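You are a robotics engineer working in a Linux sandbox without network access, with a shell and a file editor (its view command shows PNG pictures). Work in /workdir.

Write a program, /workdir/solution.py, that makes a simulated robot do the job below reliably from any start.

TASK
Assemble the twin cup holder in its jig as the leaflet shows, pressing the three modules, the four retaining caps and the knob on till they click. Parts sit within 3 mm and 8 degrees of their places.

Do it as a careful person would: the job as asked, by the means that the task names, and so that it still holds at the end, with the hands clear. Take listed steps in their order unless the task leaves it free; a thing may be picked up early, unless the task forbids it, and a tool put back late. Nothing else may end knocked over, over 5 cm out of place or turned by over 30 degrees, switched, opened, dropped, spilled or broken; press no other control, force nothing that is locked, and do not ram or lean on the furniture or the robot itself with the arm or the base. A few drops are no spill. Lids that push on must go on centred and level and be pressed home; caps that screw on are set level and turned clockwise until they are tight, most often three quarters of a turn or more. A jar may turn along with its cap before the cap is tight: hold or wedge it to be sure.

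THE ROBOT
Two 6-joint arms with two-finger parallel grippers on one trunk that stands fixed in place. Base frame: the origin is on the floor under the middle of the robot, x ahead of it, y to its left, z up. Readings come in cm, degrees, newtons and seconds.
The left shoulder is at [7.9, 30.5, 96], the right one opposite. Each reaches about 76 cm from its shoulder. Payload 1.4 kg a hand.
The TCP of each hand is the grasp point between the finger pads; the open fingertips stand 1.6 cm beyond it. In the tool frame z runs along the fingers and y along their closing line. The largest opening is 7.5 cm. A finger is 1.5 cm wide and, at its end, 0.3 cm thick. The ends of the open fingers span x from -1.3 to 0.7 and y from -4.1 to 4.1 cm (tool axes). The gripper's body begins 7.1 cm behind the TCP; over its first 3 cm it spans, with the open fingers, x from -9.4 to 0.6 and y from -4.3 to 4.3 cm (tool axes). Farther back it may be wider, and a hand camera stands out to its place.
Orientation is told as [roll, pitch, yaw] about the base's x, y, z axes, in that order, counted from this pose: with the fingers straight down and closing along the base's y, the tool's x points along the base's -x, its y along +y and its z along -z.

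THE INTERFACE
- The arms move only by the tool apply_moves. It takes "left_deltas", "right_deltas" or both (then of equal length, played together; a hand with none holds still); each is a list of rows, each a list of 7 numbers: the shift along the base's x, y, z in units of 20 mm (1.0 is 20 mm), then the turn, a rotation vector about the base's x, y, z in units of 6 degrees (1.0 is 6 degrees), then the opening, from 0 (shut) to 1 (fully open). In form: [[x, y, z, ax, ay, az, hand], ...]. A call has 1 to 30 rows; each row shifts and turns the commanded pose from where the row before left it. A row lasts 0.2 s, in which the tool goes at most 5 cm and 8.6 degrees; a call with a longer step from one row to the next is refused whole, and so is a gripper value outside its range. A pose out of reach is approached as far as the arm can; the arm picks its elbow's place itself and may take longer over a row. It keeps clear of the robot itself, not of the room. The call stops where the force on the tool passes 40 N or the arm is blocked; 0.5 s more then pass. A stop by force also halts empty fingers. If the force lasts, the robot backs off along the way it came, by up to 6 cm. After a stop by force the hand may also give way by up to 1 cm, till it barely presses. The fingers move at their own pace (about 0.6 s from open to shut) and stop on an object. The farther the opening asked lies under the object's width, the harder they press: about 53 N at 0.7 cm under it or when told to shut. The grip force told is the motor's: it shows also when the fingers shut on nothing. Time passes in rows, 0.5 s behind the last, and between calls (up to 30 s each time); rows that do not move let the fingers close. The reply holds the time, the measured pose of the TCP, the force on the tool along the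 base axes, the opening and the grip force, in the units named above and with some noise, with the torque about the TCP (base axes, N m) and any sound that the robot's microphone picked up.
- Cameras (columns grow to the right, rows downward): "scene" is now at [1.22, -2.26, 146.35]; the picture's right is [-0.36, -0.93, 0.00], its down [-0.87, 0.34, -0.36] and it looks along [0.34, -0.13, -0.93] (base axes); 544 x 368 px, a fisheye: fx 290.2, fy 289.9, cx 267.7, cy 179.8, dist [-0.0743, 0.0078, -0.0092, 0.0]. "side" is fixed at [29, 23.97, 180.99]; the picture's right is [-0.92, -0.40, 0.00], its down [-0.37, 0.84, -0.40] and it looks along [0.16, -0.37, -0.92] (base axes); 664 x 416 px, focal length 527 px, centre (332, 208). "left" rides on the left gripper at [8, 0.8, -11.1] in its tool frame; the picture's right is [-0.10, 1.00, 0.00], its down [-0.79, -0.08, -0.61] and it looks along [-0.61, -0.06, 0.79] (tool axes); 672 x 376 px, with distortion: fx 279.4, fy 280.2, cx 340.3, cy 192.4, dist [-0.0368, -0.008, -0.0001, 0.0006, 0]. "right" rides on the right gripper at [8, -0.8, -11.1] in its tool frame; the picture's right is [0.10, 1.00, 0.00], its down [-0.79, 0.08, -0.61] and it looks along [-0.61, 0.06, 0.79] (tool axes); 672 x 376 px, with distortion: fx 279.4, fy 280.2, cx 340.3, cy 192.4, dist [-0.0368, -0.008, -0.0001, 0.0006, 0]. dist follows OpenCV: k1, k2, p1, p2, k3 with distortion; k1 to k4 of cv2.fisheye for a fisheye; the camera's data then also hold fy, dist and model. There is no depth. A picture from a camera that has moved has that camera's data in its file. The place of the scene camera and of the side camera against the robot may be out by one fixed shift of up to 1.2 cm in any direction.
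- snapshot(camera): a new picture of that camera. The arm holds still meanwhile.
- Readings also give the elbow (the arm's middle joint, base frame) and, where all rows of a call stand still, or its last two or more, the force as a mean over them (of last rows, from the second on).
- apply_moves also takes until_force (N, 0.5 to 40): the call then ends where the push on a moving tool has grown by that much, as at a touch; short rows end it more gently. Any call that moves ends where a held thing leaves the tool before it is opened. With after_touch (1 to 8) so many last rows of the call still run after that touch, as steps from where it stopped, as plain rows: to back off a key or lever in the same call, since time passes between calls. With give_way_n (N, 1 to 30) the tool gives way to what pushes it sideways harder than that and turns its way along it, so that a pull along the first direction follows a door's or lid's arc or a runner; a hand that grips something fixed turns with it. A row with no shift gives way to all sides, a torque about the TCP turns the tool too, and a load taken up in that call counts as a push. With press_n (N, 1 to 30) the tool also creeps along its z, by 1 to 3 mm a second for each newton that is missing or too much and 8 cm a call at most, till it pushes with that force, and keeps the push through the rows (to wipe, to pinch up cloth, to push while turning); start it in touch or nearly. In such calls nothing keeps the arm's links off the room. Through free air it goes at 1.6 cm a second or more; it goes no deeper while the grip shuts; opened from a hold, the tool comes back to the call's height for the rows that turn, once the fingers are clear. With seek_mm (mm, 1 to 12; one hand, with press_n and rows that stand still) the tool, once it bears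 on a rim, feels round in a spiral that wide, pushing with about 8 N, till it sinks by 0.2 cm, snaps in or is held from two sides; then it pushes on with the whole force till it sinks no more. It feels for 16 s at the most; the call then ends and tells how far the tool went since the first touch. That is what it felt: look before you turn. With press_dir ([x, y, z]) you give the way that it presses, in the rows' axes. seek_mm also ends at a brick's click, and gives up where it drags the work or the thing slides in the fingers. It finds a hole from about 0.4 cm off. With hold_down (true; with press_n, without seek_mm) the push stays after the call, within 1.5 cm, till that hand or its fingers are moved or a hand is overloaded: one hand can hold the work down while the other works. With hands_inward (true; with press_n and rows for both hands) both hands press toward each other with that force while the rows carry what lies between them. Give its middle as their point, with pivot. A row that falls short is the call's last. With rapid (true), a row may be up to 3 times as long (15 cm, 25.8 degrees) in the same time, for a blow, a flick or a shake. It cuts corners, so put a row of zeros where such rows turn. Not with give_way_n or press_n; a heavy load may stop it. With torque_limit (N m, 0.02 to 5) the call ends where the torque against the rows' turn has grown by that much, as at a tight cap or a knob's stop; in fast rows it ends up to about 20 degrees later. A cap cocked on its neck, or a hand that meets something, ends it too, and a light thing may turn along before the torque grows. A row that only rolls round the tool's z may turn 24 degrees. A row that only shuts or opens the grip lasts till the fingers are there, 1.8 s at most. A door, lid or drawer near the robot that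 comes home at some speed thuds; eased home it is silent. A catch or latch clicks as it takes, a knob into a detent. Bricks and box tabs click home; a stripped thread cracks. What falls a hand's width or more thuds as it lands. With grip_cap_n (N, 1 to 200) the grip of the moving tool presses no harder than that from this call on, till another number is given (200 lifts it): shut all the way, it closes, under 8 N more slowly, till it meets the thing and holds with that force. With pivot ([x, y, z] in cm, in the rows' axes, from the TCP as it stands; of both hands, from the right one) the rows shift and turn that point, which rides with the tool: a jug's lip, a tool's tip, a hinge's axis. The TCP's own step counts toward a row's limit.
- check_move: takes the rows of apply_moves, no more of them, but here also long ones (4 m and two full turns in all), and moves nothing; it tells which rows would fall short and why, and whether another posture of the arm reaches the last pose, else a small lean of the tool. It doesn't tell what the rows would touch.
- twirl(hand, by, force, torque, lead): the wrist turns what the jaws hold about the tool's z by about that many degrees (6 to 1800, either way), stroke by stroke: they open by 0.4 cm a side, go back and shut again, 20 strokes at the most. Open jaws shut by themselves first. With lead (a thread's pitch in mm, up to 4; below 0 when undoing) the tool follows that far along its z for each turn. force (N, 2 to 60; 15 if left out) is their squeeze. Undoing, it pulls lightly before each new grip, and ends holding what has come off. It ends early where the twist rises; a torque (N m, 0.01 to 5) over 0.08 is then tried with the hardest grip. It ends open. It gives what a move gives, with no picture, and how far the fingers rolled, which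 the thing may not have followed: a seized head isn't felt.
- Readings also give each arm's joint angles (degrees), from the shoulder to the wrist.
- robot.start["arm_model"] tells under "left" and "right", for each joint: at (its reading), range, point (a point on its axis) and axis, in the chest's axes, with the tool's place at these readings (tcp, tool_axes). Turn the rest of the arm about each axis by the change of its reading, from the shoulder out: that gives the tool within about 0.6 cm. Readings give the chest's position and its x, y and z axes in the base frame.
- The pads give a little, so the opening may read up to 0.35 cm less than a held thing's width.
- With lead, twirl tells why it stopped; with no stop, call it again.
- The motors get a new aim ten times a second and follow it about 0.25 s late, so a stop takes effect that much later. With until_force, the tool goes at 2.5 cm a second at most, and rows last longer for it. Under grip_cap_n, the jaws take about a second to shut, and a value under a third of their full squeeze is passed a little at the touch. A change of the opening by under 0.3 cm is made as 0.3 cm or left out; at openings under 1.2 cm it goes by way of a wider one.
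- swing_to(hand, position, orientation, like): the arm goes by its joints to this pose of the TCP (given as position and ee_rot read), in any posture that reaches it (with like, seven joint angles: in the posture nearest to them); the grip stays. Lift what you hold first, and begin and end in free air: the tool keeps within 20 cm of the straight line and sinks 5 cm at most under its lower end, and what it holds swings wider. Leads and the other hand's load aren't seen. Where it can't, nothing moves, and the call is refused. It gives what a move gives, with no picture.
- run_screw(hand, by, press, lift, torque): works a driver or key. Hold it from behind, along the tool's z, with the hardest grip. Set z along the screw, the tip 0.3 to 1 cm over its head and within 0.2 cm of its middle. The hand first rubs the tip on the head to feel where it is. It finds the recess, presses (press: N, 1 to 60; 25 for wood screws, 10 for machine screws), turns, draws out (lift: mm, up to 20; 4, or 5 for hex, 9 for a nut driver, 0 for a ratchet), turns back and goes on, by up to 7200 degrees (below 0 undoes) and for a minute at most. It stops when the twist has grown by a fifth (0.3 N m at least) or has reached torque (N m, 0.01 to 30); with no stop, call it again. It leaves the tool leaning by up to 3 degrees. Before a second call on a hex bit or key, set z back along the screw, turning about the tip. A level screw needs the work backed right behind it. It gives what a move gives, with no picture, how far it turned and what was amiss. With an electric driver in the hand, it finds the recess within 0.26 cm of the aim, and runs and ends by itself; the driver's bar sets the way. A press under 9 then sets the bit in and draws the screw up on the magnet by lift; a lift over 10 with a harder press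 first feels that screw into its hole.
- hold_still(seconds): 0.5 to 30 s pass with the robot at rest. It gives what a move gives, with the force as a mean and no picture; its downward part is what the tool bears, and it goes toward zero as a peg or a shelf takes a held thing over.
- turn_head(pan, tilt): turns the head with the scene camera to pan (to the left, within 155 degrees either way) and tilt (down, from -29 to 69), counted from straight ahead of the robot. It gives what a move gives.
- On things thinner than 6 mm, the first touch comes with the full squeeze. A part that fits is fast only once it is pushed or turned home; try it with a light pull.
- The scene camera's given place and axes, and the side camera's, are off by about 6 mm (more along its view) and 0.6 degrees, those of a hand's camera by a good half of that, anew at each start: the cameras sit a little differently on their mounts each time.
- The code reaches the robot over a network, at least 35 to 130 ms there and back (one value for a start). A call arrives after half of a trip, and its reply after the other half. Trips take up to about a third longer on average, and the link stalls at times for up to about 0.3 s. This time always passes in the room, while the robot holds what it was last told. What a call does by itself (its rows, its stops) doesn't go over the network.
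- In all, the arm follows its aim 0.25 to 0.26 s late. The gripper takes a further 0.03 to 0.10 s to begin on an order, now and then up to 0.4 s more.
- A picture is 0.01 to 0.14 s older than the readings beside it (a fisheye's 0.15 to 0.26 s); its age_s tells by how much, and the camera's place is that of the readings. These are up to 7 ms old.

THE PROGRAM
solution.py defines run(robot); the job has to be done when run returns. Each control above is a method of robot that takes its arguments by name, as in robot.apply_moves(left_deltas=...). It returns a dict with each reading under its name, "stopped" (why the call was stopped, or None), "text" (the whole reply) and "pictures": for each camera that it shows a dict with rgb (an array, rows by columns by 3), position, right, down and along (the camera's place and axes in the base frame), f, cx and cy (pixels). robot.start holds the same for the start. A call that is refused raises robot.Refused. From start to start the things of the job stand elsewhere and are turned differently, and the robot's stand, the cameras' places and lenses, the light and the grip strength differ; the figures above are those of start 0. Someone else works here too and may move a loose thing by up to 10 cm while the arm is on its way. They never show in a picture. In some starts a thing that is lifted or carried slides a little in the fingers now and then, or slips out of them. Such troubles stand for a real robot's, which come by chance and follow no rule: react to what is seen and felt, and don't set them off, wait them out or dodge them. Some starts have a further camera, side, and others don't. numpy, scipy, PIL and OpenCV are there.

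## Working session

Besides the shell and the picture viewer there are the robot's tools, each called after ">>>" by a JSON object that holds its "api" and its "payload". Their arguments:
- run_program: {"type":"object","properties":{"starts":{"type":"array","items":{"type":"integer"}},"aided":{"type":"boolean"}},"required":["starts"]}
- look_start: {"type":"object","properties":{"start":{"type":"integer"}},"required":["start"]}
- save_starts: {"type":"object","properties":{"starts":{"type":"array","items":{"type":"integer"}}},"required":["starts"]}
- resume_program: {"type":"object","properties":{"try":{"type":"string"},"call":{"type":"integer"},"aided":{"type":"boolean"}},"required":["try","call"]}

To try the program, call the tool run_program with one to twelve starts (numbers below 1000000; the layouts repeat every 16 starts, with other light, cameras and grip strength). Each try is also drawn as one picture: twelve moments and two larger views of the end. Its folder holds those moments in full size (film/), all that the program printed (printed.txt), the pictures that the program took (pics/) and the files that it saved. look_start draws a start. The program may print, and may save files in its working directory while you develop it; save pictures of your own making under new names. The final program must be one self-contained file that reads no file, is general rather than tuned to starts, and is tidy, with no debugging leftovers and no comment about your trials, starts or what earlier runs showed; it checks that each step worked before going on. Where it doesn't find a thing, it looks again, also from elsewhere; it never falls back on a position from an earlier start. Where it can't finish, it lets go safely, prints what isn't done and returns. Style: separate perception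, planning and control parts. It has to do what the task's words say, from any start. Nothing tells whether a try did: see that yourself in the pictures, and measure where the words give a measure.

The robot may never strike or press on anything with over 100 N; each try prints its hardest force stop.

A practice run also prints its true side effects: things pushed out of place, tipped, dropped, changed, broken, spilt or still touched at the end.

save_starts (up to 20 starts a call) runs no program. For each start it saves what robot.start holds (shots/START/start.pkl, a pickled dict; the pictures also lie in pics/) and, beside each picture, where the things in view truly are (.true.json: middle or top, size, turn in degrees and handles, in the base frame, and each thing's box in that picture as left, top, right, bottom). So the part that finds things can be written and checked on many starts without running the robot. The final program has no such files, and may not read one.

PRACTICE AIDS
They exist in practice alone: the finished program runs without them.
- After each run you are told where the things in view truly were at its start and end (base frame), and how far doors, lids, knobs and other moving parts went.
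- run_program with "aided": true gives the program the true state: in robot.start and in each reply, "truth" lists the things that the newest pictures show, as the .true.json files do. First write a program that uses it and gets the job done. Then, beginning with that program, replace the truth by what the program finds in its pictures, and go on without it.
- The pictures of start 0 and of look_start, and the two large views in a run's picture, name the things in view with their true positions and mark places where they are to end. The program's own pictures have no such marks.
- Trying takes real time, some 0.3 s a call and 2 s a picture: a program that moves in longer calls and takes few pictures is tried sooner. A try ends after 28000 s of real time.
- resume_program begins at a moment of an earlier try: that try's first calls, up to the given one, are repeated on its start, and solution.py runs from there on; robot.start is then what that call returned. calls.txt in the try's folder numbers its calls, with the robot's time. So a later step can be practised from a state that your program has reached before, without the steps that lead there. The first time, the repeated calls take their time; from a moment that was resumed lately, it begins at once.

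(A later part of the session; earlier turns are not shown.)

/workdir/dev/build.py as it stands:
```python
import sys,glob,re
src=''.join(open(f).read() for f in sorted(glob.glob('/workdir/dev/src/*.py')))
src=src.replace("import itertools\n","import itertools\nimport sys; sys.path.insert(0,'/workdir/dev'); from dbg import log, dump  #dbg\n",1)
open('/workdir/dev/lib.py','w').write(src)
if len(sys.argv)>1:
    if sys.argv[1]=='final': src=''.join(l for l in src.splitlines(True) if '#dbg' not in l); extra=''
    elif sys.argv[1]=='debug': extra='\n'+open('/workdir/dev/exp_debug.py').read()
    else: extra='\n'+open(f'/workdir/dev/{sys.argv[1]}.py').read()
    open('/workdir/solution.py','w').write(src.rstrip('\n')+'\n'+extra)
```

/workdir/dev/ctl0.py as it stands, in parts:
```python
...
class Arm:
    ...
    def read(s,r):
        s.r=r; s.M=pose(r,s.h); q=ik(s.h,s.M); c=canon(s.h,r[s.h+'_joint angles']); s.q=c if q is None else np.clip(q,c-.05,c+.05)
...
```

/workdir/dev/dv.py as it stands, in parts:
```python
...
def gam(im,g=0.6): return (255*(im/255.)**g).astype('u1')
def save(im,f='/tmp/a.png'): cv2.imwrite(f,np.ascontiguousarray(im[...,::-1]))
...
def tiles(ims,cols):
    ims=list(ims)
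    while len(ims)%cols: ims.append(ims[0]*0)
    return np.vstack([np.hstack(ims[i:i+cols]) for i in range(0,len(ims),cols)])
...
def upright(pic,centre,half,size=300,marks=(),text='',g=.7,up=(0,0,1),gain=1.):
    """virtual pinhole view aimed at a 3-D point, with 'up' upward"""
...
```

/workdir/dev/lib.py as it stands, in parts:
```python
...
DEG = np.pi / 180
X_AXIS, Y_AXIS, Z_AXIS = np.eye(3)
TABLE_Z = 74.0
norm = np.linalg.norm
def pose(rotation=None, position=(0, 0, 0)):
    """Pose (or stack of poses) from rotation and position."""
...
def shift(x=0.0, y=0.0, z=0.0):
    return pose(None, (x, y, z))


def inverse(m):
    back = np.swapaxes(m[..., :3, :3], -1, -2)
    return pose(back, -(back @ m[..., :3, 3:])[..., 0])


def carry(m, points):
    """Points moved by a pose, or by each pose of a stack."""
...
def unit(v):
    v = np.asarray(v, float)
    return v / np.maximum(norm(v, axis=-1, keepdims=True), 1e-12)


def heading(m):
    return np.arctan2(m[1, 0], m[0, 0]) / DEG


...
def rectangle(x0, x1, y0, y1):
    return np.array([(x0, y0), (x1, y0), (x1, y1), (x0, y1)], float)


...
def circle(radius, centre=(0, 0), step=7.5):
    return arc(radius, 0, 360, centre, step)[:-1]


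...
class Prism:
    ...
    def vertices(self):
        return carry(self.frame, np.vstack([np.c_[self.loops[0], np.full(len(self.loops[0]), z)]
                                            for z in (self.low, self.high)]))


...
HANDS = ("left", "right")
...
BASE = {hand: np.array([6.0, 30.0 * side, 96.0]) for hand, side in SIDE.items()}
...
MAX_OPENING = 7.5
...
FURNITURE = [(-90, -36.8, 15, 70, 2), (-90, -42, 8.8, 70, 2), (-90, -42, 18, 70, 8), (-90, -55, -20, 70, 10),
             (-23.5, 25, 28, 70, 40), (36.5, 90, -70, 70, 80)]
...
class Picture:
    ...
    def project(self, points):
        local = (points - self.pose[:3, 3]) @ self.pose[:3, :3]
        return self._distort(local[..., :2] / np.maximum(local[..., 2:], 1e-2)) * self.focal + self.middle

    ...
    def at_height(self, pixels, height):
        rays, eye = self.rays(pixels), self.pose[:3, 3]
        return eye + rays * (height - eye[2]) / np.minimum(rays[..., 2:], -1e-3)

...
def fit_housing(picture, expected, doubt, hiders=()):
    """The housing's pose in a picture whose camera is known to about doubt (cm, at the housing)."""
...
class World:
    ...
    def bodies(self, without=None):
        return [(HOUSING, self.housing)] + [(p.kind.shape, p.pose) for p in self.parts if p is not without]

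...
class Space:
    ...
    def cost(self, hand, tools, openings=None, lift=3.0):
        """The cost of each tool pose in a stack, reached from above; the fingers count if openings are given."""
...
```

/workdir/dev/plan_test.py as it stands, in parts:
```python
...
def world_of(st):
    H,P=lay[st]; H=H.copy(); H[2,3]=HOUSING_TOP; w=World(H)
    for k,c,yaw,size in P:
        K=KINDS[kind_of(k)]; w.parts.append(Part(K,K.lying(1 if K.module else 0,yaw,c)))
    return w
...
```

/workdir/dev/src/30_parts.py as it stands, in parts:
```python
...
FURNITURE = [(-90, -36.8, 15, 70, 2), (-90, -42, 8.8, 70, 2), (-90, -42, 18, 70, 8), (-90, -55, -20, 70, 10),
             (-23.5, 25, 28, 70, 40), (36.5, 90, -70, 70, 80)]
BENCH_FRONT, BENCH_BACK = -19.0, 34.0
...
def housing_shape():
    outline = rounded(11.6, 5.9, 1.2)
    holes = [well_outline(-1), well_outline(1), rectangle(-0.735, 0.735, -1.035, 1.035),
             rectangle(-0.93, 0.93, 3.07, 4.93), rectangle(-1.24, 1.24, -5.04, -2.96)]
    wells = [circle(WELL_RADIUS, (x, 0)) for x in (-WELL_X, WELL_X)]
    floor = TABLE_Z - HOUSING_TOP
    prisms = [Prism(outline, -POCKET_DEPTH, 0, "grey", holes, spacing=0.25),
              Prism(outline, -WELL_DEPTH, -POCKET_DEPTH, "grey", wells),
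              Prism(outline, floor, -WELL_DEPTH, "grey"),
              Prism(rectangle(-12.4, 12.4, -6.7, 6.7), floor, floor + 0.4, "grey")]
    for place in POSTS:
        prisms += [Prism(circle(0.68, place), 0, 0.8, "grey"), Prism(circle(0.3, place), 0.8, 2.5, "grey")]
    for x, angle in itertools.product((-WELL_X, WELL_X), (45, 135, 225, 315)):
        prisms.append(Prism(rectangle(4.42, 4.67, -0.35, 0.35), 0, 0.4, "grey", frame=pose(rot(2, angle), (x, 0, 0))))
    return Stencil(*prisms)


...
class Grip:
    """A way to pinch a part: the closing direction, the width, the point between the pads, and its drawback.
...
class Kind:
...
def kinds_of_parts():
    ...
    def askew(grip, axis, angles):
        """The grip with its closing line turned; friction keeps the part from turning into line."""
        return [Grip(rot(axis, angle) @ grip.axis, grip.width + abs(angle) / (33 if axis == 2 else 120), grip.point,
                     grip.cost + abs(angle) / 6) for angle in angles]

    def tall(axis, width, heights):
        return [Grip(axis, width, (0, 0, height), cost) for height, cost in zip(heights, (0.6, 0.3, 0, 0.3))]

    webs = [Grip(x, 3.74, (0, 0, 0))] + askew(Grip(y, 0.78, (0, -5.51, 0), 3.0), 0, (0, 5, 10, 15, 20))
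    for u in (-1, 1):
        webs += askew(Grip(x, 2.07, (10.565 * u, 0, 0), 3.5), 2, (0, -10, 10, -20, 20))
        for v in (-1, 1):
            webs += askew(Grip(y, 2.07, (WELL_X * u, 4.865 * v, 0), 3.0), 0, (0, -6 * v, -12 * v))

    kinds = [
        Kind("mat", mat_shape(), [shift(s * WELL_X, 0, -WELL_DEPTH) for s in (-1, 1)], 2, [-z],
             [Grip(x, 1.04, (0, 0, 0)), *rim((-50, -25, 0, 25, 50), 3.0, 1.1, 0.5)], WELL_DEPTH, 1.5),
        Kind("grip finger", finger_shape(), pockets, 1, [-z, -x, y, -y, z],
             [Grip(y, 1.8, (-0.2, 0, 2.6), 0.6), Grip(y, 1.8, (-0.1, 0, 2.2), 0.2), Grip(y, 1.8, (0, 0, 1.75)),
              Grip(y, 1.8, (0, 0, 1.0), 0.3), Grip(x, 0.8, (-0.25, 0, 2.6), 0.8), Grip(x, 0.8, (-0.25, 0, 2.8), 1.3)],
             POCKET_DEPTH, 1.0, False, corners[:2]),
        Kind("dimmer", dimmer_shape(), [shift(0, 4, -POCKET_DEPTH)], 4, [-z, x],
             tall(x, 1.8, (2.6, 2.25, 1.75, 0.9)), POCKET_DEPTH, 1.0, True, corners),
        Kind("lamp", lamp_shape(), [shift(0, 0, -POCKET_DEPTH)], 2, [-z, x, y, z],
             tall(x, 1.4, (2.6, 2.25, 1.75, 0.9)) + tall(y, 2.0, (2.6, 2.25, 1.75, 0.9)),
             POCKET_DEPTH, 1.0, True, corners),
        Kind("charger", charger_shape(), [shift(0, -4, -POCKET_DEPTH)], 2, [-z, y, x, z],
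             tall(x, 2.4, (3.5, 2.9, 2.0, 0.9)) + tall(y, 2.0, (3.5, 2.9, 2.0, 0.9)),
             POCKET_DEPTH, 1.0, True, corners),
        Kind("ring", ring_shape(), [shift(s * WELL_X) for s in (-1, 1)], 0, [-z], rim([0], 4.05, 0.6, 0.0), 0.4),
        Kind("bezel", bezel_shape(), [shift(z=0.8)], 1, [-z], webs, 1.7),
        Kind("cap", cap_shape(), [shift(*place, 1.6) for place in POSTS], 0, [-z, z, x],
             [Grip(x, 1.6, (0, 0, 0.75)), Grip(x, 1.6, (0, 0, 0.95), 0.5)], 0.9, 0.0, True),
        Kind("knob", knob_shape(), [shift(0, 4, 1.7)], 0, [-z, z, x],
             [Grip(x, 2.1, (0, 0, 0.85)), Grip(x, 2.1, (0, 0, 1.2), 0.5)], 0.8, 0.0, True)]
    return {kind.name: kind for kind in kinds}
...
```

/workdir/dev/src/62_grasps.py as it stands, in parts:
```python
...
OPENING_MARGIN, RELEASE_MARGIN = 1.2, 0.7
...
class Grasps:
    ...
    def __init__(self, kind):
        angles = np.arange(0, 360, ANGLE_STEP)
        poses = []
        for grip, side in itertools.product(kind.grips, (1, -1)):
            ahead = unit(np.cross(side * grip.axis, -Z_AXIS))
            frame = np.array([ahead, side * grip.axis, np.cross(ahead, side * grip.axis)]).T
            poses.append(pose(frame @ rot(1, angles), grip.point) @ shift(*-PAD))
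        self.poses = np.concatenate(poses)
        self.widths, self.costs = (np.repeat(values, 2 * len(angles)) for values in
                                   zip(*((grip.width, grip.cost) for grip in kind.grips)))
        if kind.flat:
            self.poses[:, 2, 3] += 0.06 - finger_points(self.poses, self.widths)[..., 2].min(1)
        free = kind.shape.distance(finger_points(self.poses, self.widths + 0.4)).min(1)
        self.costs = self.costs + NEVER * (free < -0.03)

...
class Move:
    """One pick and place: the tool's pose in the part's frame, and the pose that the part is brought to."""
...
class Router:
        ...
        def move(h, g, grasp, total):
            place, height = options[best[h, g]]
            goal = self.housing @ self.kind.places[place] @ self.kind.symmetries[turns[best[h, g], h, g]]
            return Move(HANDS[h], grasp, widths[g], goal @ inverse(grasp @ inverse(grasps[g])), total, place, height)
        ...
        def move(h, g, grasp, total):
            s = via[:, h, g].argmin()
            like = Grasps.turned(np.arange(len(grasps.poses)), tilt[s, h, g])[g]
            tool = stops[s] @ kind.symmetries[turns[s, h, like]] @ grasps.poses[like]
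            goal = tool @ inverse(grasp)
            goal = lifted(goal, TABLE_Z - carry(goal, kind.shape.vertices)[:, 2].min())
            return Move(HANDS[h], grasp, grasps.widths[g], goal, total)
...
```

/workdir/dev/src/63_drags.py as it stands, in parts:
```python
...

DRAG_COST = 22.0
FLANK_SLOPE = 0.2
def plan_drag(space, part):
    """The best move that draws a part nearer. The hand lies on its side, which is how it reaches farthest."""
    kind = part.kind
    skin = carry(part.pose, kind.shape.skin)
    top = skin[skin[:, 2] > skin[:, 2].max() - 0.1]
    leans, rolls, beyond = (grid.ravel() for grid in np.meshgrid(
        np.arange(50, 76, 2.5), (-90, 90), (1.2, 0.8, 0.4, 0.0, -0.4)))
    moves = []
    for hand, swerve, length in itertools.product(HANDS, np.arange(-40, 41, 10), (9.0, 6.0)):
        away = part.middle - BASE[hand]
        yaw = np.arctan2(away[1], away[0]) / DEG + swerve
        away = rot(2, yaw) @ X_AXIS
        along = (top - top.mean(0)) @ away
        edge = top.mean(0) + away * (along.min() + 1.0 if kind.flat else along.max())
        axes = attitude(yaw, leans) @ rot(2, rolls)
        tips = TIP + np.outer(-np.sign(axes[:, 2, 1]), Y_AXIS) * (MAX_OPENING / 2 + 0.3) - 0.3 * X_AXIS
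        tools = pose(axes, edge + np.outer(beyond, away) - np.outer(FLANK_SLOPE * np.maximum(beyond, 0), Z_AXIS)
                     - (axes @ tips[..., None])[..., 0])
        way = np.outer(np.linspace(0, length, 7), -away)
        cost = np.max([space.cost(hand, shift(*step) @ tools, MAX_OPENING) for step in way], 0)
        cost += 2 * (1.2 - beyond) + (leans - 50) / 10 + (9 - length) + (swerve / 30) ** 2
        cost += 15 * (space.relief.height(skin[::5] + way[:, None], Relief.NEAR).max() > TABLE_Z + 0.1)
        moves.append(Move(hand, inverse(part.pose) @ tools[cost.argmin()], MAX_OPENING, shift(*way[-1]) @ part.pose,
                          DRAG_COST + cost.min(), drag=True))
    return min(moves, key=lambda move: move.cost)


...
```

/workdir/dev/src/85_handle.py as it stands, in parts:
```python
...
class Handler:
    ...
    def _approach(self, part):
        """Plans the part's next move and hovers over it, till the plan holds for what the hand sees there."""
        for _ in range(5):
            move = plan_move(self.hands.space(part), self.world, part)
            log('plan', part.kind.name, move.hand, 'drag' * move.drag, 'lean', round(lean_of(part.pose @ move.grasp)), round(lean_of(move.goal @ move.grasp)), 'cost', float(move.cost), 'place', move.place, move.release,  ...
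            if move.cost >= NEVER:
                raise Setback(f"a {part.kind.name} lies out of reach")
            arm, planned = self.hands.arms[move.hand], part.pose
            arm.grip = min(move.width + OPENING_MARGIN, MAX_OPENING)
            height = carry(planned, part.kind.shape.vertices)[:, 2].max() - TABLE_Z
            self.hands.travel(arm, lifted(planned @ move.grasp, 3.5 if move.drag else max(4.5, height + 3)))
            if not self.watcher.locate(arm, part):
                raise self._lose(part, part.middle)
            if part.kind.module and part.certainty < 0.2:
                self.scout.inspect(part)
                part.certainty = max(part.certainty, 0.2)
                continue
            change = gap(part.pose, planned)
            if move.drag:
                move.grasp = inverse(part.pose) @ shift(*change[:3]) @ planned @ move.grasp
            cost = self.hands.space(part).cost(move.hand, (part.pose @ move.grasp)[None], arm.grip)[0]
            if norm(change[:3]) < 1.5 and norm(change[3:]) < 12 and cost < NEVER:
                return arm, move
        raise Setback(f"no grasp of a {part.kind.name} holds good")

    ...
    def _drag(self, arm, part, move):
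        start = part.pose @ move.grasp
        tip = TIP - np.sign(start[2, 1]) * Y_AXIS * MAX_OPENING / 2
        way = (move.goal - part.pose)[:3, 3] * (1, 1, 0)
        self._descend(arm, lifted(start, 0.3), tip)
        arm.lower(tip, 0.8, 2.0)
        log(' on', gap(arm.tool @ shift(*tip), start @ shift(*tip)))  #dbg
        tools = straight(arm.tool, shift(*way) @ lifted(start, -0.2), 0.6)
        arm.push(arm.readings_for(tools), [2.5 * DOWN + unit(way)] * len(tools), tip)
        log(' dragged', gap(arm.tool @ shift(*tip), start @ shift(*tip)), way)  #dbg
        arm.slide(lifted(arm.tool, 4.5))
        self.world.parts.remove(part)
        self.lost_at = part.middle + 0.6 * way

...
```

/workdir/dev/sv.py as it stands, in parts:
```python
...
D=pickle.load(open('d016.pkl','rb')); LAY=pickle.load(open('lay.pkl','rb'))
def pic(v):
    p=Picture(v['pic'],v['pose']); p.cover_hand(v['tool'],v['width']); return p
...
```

```bash
cd /workdir/dev; cat > t1.py <<'E'
from plan_test import *
def draw(st,w,size=440):
    im=np.full((330,size,3),255,'u1'); k=4.6
    U=lambda P:np.int32((np.c_[carry(inverse(w.housing),P)[:,0]+52,36-carry(inverse(w.housing),P)[:,1]])*k*8)
    for *b,h in FURNITURE: cv2.fillPoly(im,[U(carry(w.housing,np.c_[rectangle(*b),np.zeros(4)]))],(200,200,200),cv2.LINE_AA,3)
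    col=dict(grey=(120,120,120),blue=(0,0,255),orange=(255,130,0),green=(0,170,0),yellow=(220,200,0),dark=(0,0,0),plain=(200,0,200))
    for s,t in w.bodies():
        for p in s.prisms[:2]: cv2.polylines(im,[cv2.convexHull(U(carry(t,p.vertices())))],True,col[p.colour],1,cv2.LINE_AA,3)
    for h in HANDS:
        for r in (50,68): cv2.polylines(im,[U(np.c_[circle(r,BASE[h][:2],3),np.zeros(120)])],True,(255,170,170) if h=='left' else (150,210,150),1,cv2.LINE_AA,3)
    cv2.putText(im,f'{st} {w.housing[:2,3].round()} {heading(w.housing):.0f}',(3,320),0,.45,(0,0,0)); cv2.rectangle(im,(0,0),(size-1,329),(0,0,0)); return im
save(tiles([draw(st,world_of(st)) for st in (1,2,3,4,5,8,11,12,13,14,15,7)],3))
E
python t1.py
```

```text
(no output)
```

View /tmp/a.png

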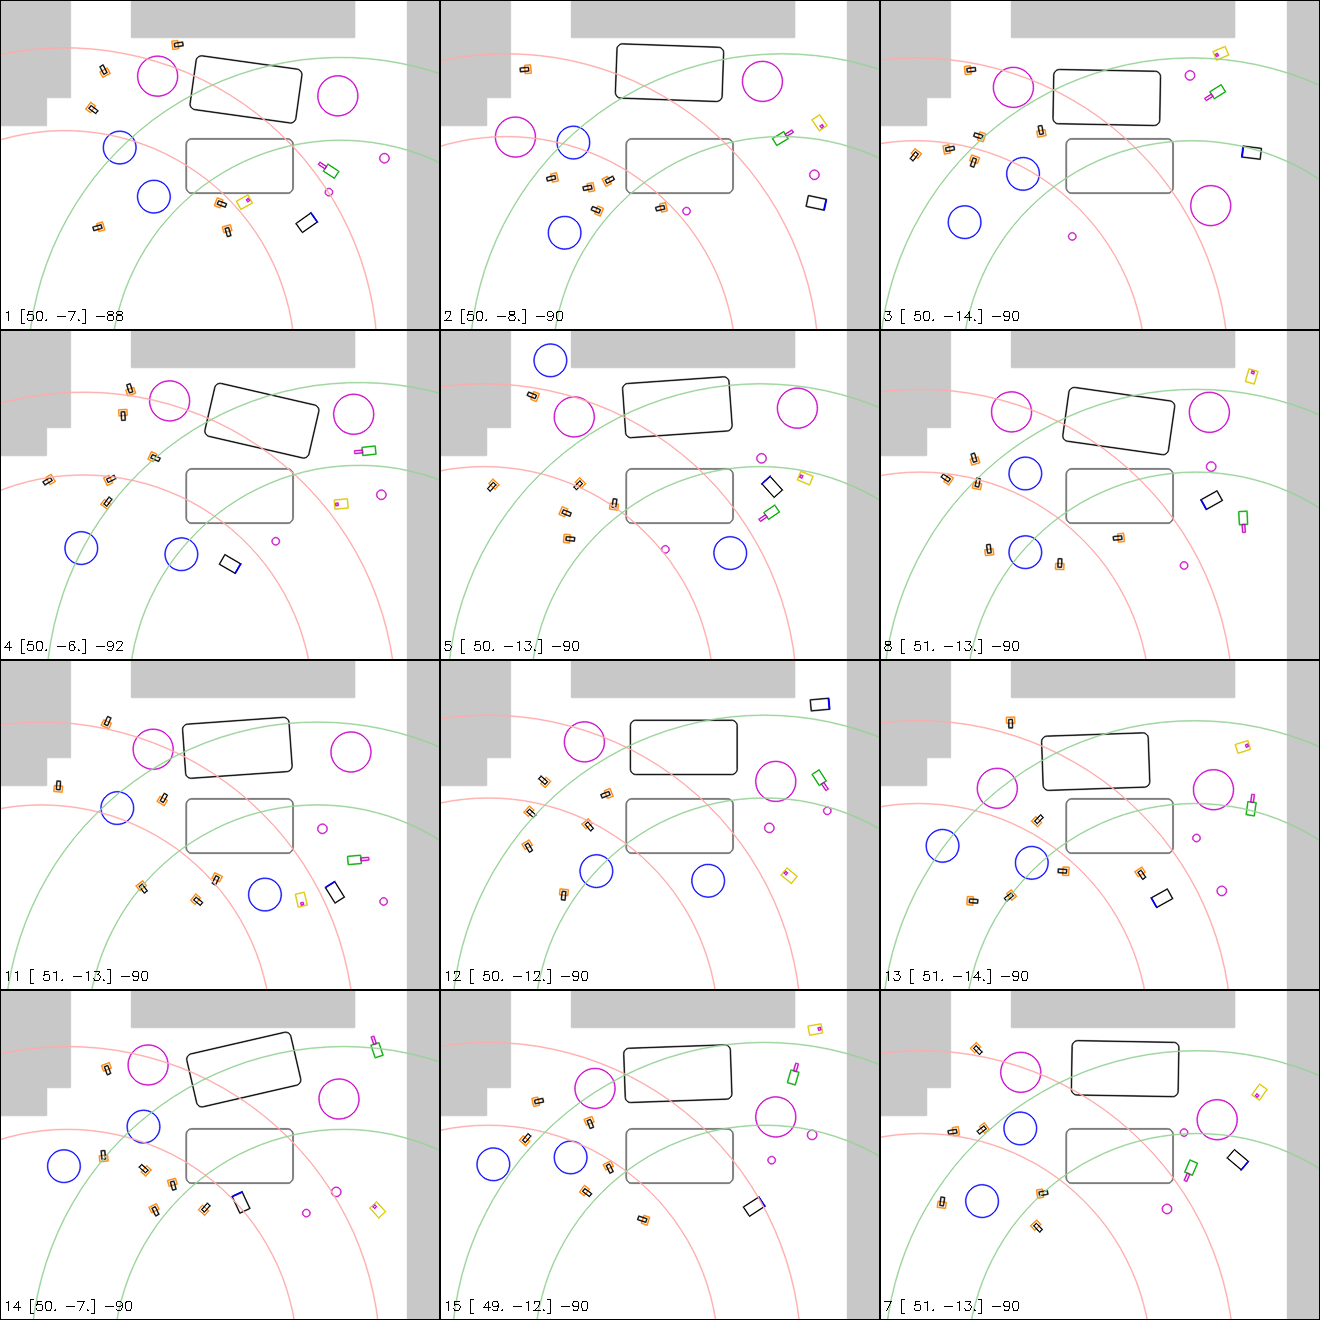

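```bash
cd /workdir/dev; cat > t1.py <<'E'
from sv import *
ims=[]
for st in (1,5):
    H,V,T=D[st]; P=[pic(v) for v in V if v['tag']=='survey']
    for spot in ((-21,21),(-6,21),(24,21)):
        p=min(P,key=lambda p:norm(p.at_height(p.middle-(0,34),TABLE_Z)-carry(H,[*spot,-6])))
        im=gam(p.rgb,.8).copy()
        def line(a,b,c):
            Q=carry(H,np.linspace(a,b,50)); Q=Q[(Q-p.pose[:3,3])@p.pose[:3,2]>8]
            for u in p.project(Q): cv2.circle(im,(int(u[0]*8),int(u[1]*8)),6,c,-1,cv2.LINE_AA,3)
        line((-23.5,28,-6),(25,28,-6),(255,0,255))
        for x in (-23.5,25):
            line((x,28,-6),(x,28,24),(255,0,255)); line((x,28,-6),(x,28+30*np.tan(20*DEG),24),(0,255,0)); line((x,28,-6),(x,28+30*np.tan(40*DEG),24),(0,255,255))
        ims.append(im[::-1,::-1])
save(tiles(ims,2))
E
python t1.py
```

```text
(no output)
```

View /tmp/a.png

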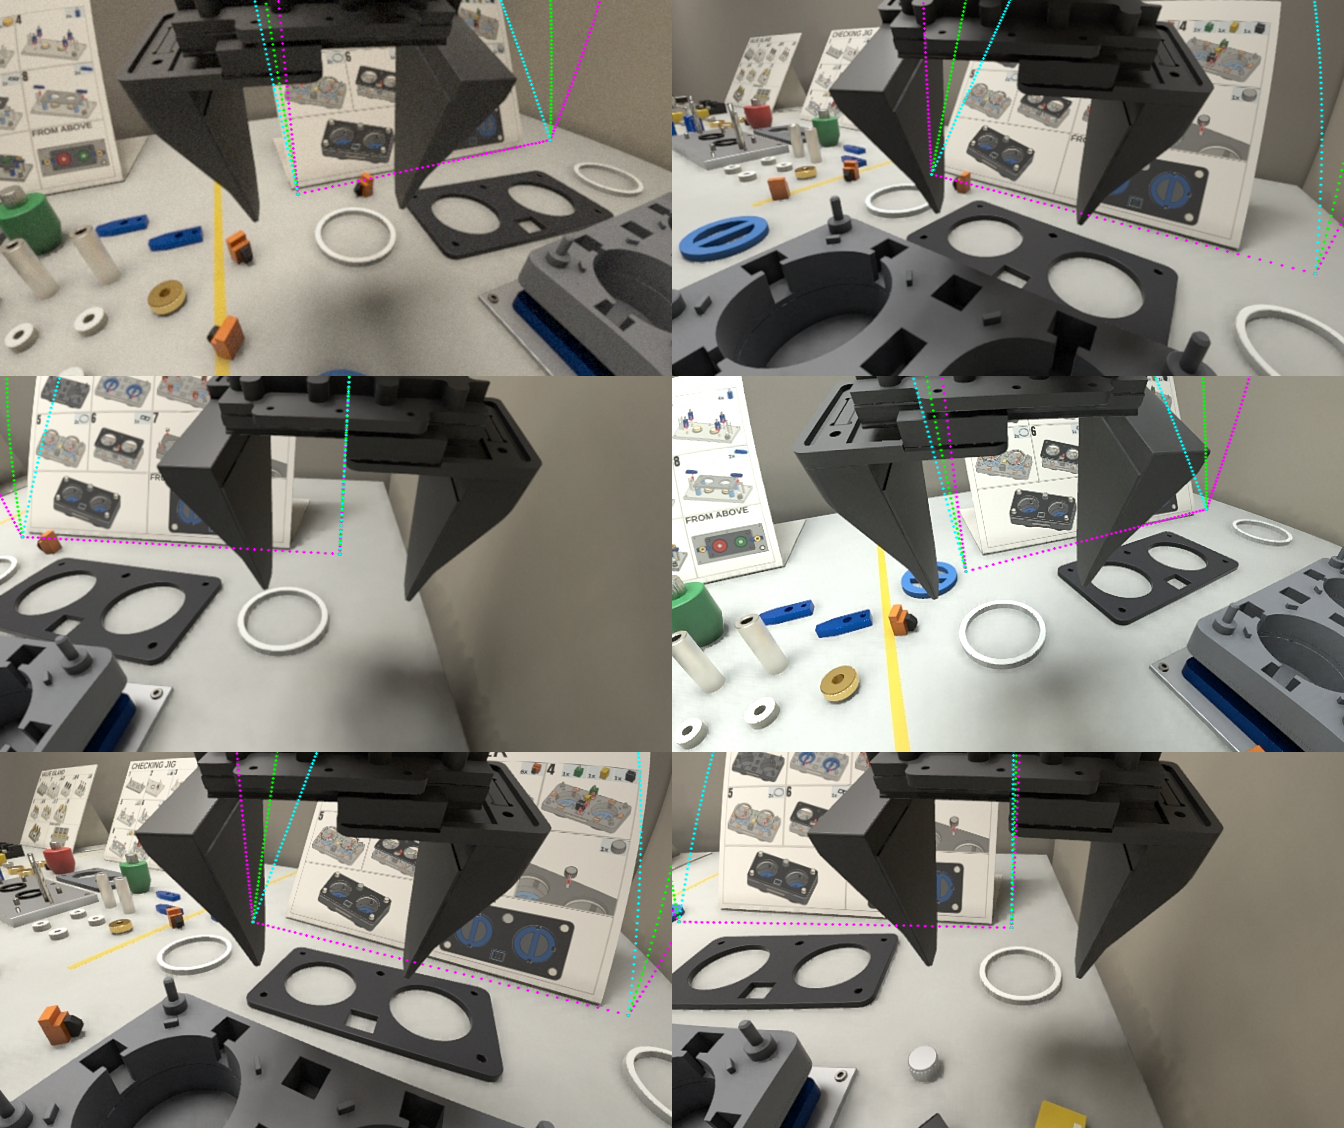

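```bash
cd /workdir/dev; cat > t1.py <<'E'
from sv import *
ims=[]
for st in (1,5):
    H,V,T=D[st]; P=[pic(v) for v in V if v['tag']=='survey']
    for spot in ((-21,-10),(9,-10),(24,-10)):
        p=min(P,key=lambda p:norm(p.at_height(p.middle-(0,34),TABLE_Z)-carry(H,[*spot,-6])))
        f=fit_housing(p,H,.5); W=f.pose if f.support>.6 else H
        R=rectangle(-12.4,12.4,-6.7,6.7); Q=np.vstack([np.linspace(a,b,40) for a,b in zip(R,np.roll(R,-1,0))])
        ims.append(upright(p,carry(W,[np.sign(spot[0])*8,-4,-4]),9,440,[(carry(W,np.c_[Q,np.full(len(Q),-5.6)]),(255,0,255))],f'{f.support:.2f}'))
save(tiles(ims,3))
E
python t1.py
```

```text
(no output)
```

View /tmp/a.png

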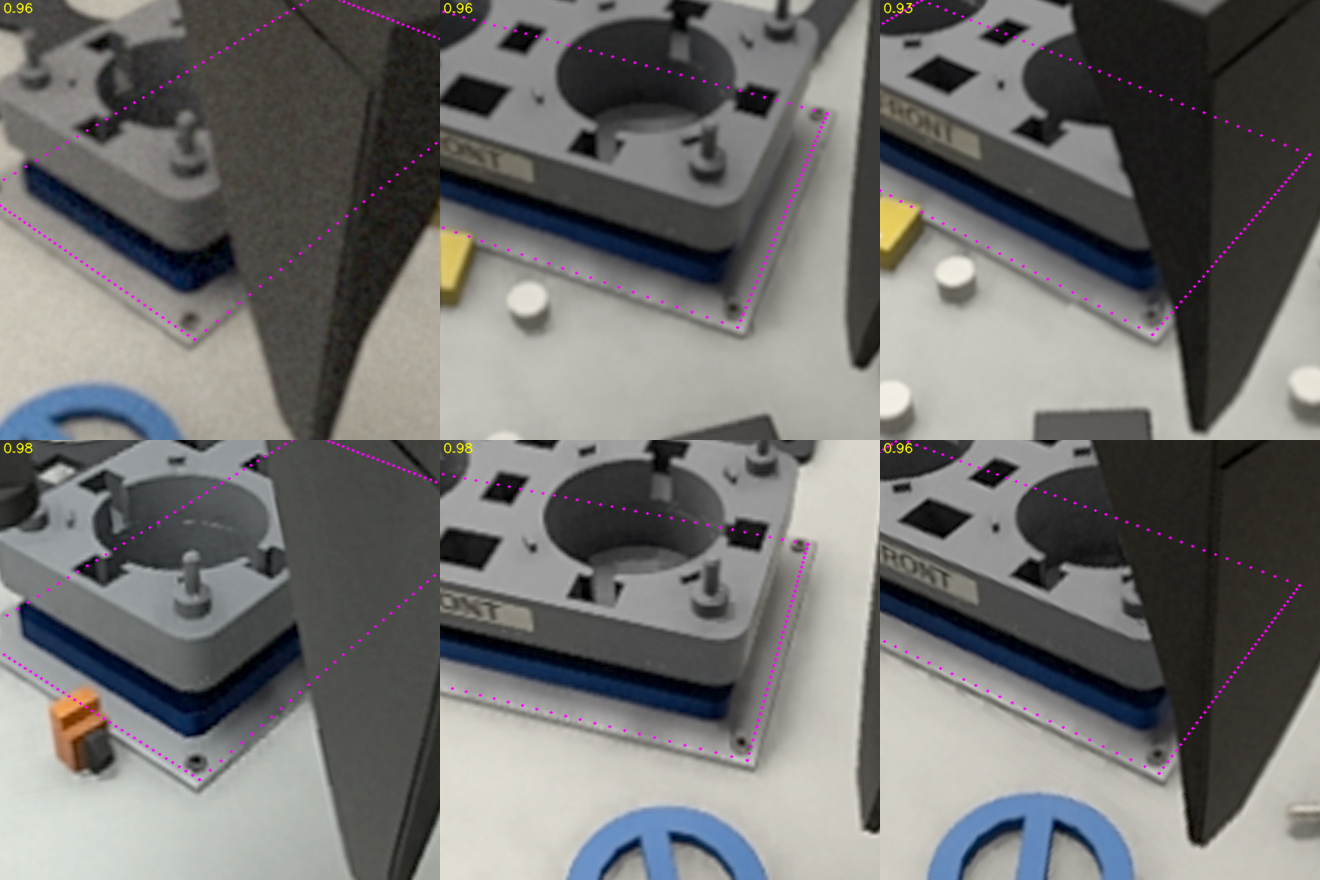

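```bash
cd /workdir/dev; cat > ed.py <<'E'
def sub(f,old,new):
    s=open('/workdir/dev/src/'+f).read(); assert old in s,(f,old[:60]); open('/workdir/dev/src/'+f,'w').write(s.replace(old,new,1))
def between(f,a,b,new):
    s=open('/workdir/dev/src/'+f).read(); i=s.index(a); j=s.index(b,i) if b else len(s); open('/workdir/dev/src/'+f,'w').write(s[:i]+new+s[j:])
E
python - <<'E'
from ed import *
sub('30_parts.py','rectangle(-12.4, 12.4, -6.7, 6.7), floor, floor + 0.4','rectangle(-12.55, 12.55, -6.85, 6.85), floor, floor + 0.3')
sub('30_parts.py','(-23.5, 25, 28, 70, 40), (36.5, 90, -70, 70, 80)]','(-23.5, 24, 28.5, 70, 2), (-23.5, 24, 29.2, 70, 40), (36.5, 90, -70, 70, 80)]')
sub('30_parts.py','''    webs = [''','''    def ends(length, x=0.0):
        return [Grip(z, length, (x, 0, length / 2), 1.0)]

    webs = [''')
sub('30_parts.py','Grip(x, 0.8, (-0.25, 0, 2.8), 1.3)],\n','Grip(x, 0.8, (-0.25, 0, 2.8), 1.3),\n              *ends(2.86, -0.2)],\n')
sub('30_parts.py','tall(x, 1.8, (2.6, 2.25, 1.75, 0.9)),','tall(x, 1.8, (2.6, 2.25, 1.75, 0.9)) + ends(4.55),')
sub('30_parts.py','tall(y, 2.0, (2.6, 2.25, 1.75, 0.9)),','tall(y, 2.0, (2.6, 2.25, 1.75, 0.9)) + ends(2.86),')
sub('30_parts.py','tall(y, 2.0, (3.5, 2.9, 2.0, 0.9)),','tall(y, 2.0, (3.5, 2.9, 2.0, 0.9)) + ends(4.0),')
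sub('62_grasps.py','''            ahead = unit(np.cross(side * grip.axis, -Z_AXIS))
''','''            ahead = unit(np.cross(side * grip.axis, X_AXIS if grip.axis[2] > 0.9 else -Z_AXIS))
''')
sub('63_drags.py','''    leans, rolls, beyond = (grid.ravel() for grid in np.meshgrid(
        np.arange(50, 76, 2.5), (-90, 90), (1.2, 0.8, 0.4, 0.0, -0.4)))''','''    leans, rolls, beyond, openings = (grid.ravel() for grid in np.meshgrid(
        np.arange(50, 76, 2.5), (-90, 90), (1.2, 0.8, 0.4, 0.0, -0.4), (0.0, 3.5, MAX_OPENING)))''')
sub('63_drags.py','''TIP + np.outer(-np.sign(axes[:, 2, 1]), Y_AXIS) * (MAX_OPENING / 2 + 0.3) - 0.3 * X_AXIS''','''TIP + np.outer(-np.sign(axes[:, 2, 1]) * (openings / 2 + 0.3), Y_AXIS) - 0.3 * X_AXIS''')
sub('63_drags.py','shift(*step) @ tools, MAX_OPENING)','shift(*step) @ tools, openings)')
sub('63_drags.py','''        moves.append(Move(hand, inverse(part.pose) @ tools[cost.argmin()], MAX_OPENING, shift(*way[-1]) @ part.pose,
                          DRAG_COST + cost.min(), drag=True))''','''        best = cost.argmin()
        moves.append(Move(hand, inverse(part.pose) @ tools[best], openings[best], shift(*way[-1]) @ part.pose,
                          DRAG_COST + cost[best], drag=True))''')
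sub('63_drags.py','np.linspace(0, length, 7)','np.linspace(0, length, 5)')
sub('85_handle.py','arm.grip = min(move.width + OPENING_MARGIN, MAX_OPENING)','arm.grip = move.width + (0 if move.drag else OPENING_MARGIN)')
sub('85_handle.py','Y_AXIS * MAX_OPENING / 2','Y_AXIS * move.width / 2')
sub('63_drags.py','DRAG_COST = 22.0','DRAG_COST = 30.0')
E
python build.py debug; (python plan_test.py 0 1 2 3 4 5 6 7 > /tmp/p1.txt 2>&1 &) ; python plan_test.py 8 9 10 11 12 13 14 15 > /tmp/p2.txt 2>&1; sleep 8; cat /tmp/p1.txt /tmp/p2.txt | sed 's/\^[0-9.]*//g'
```

```text
0 7s mat L0>0[6] R15>15 |grip DL68>68[34] L45>45 R10>10 |grip L55>55[11] R20>20 |grip L40>40[8] R25>25 |lamp R0>0[14] L50>35 R15>15 |beze R12>12[12]
1 5s mat L10>10[7] R25>25 |grip DL65>65[48] L50>50 R10>10 |grip L50>50[8] R25>25 |dimm R20>20[15] L50>35 R25>25 |lamp FAIL(41,-7) |beze R19>19[13]
2 7s mat L0>0[12] R35>35 R10>10 |grip L50>45[11] R25>25 |dimm R20>20[15] R50>35 R25>25 |lamp R40>40[17] R50>35 R15>15 |char R35>35[14] R25>55 R10>10 |beze L50>50[19]
3 7s mat L0>0[6] R15>15 |grip L20>20[8] R10>10 |grip L5>5[6] R10>10 |grip L55>55[11] R20>20 |grip L10>10[7] R30>30 |dimm R40>40[17] L50>35 R20>20 |lamp DR55>55[31] R40>40 L50>35 R15>15 |beze DL75>75[40] L40>40
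4 6s grip L55>55[10] R10>10 |grip L5>5[7] R25>25 |dimm R25>25[17] L50>35 R25>25 |lamp R10>10[14] L50>35 R20>20 |beze R40>40[14] R15>15
5 8s mat DL72>72[50] L50>50 R50>50 R10>10 |grip L20>20[6] R10>10 |grip L55>55[10] R15>15 |dimm R0>0[14] R50>35 R20>20 |lamp R15>15[14] L50>35 R15>15 |char R10>10[13] L50>35 R10>10 |beze R32>32[21] R20>20
6 5s grip L55>55[8] R10>10 |grip L0>0[6] R10>10 |grip DL75>75[37] L50>50 |grip L20>20[8] R20>20 |dimm R10>10[14] L50>35 R20>20 |beze R6>6[11]
7 6s mat L0>0[7] R25>25 |grip L15>15[6] R10>10 |grip DL58>58[31] L40>40 |grip L0>0[7] R30>30 |dimm R15>15[15] L50>35 R20>20 |char R0>0[13] R50>35 R10>10 |beze R42>42[19] R20>20
8 8s grip L25>25[7] R20>20 |grip L15>15[7] R30>30 |lamp DR75>75[36] DR50>50 R25>25 L50>35 R15>15 |char R0>0[13] R50>35 R10>10 |ring L50>50[7] R15>15 |beze R26>26[12]
9 7s mat L0>0[8] R30>30 |grip L55>55[11] R5>5 |grip DL50>50[30] L45>45 |lamp R15>15[14] R50>35 R10>10 |char R25>25[14] L50>35 R10>10 |beze R13>13[12]
10 5s grip L15>15[6] R10>10 |grip L50>50[10] R20>20 |dimm R20>20[14] L50>35 R15>15 |beze R13>13[13]
11 7s grip L25>25[8] R30>30 |dimm R15>15[14] L50>35 R20>20 |lamp R0>0[14] R50>35 R15>15 |char R0>0[13] R50>35 R10>10 |beze DL68>68[37] L45>45
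12 8s grip L15>15[6] R10>10 |grip L0>0[6] R15>15 |dimm R40>40[17] R50>35 R20>20 |lamp R0>0[14] R50>35 R15>15 |char DR72>72[38] R45>45 R50>35 R10>10 |beze R13>13[12]
13 6s mat L0>0[6] R20>20 |grip DL60>60[32] L45>45 R25>25 |grip L0>0[7] R30>30 |dimm R20>20[14] L50>35 R20>20 |lamp R45>45[17] R50>35 R15>15 |beze R30>30[11]
14 6s mat L0>0[13] R40>40 R10>10 |dimm DR63>63[36] R45>45 L50>35 R25>25 |char R20>20[13] R50>35 R10>10 |beze R45>45[13]
15 6s mat L0>0[9] R30>30 |grip L45>45[8] R10>10 |grip L10>10[7] R30>30 |dimm R40>40[15] L50>35 R20>20 |lamp DR72>72[36] R45>45 R50>35 R15>15 |beze R13>13[12]
```

```bash
cd /workdir/dev
cat > cfg.json <<'E'
{"0":["dimmer","lamp","charger","bezel","cap","knob"],"6":["far","bezel","cap","cap"],"5":["far","mat","mat","ring"],"8":["far","lamp","grip finger"],"10":["charger","dimmer","bezel","knob"],"12":["far","charger","ring"]}
E
python build.py debug
```

```text
(no output)
```

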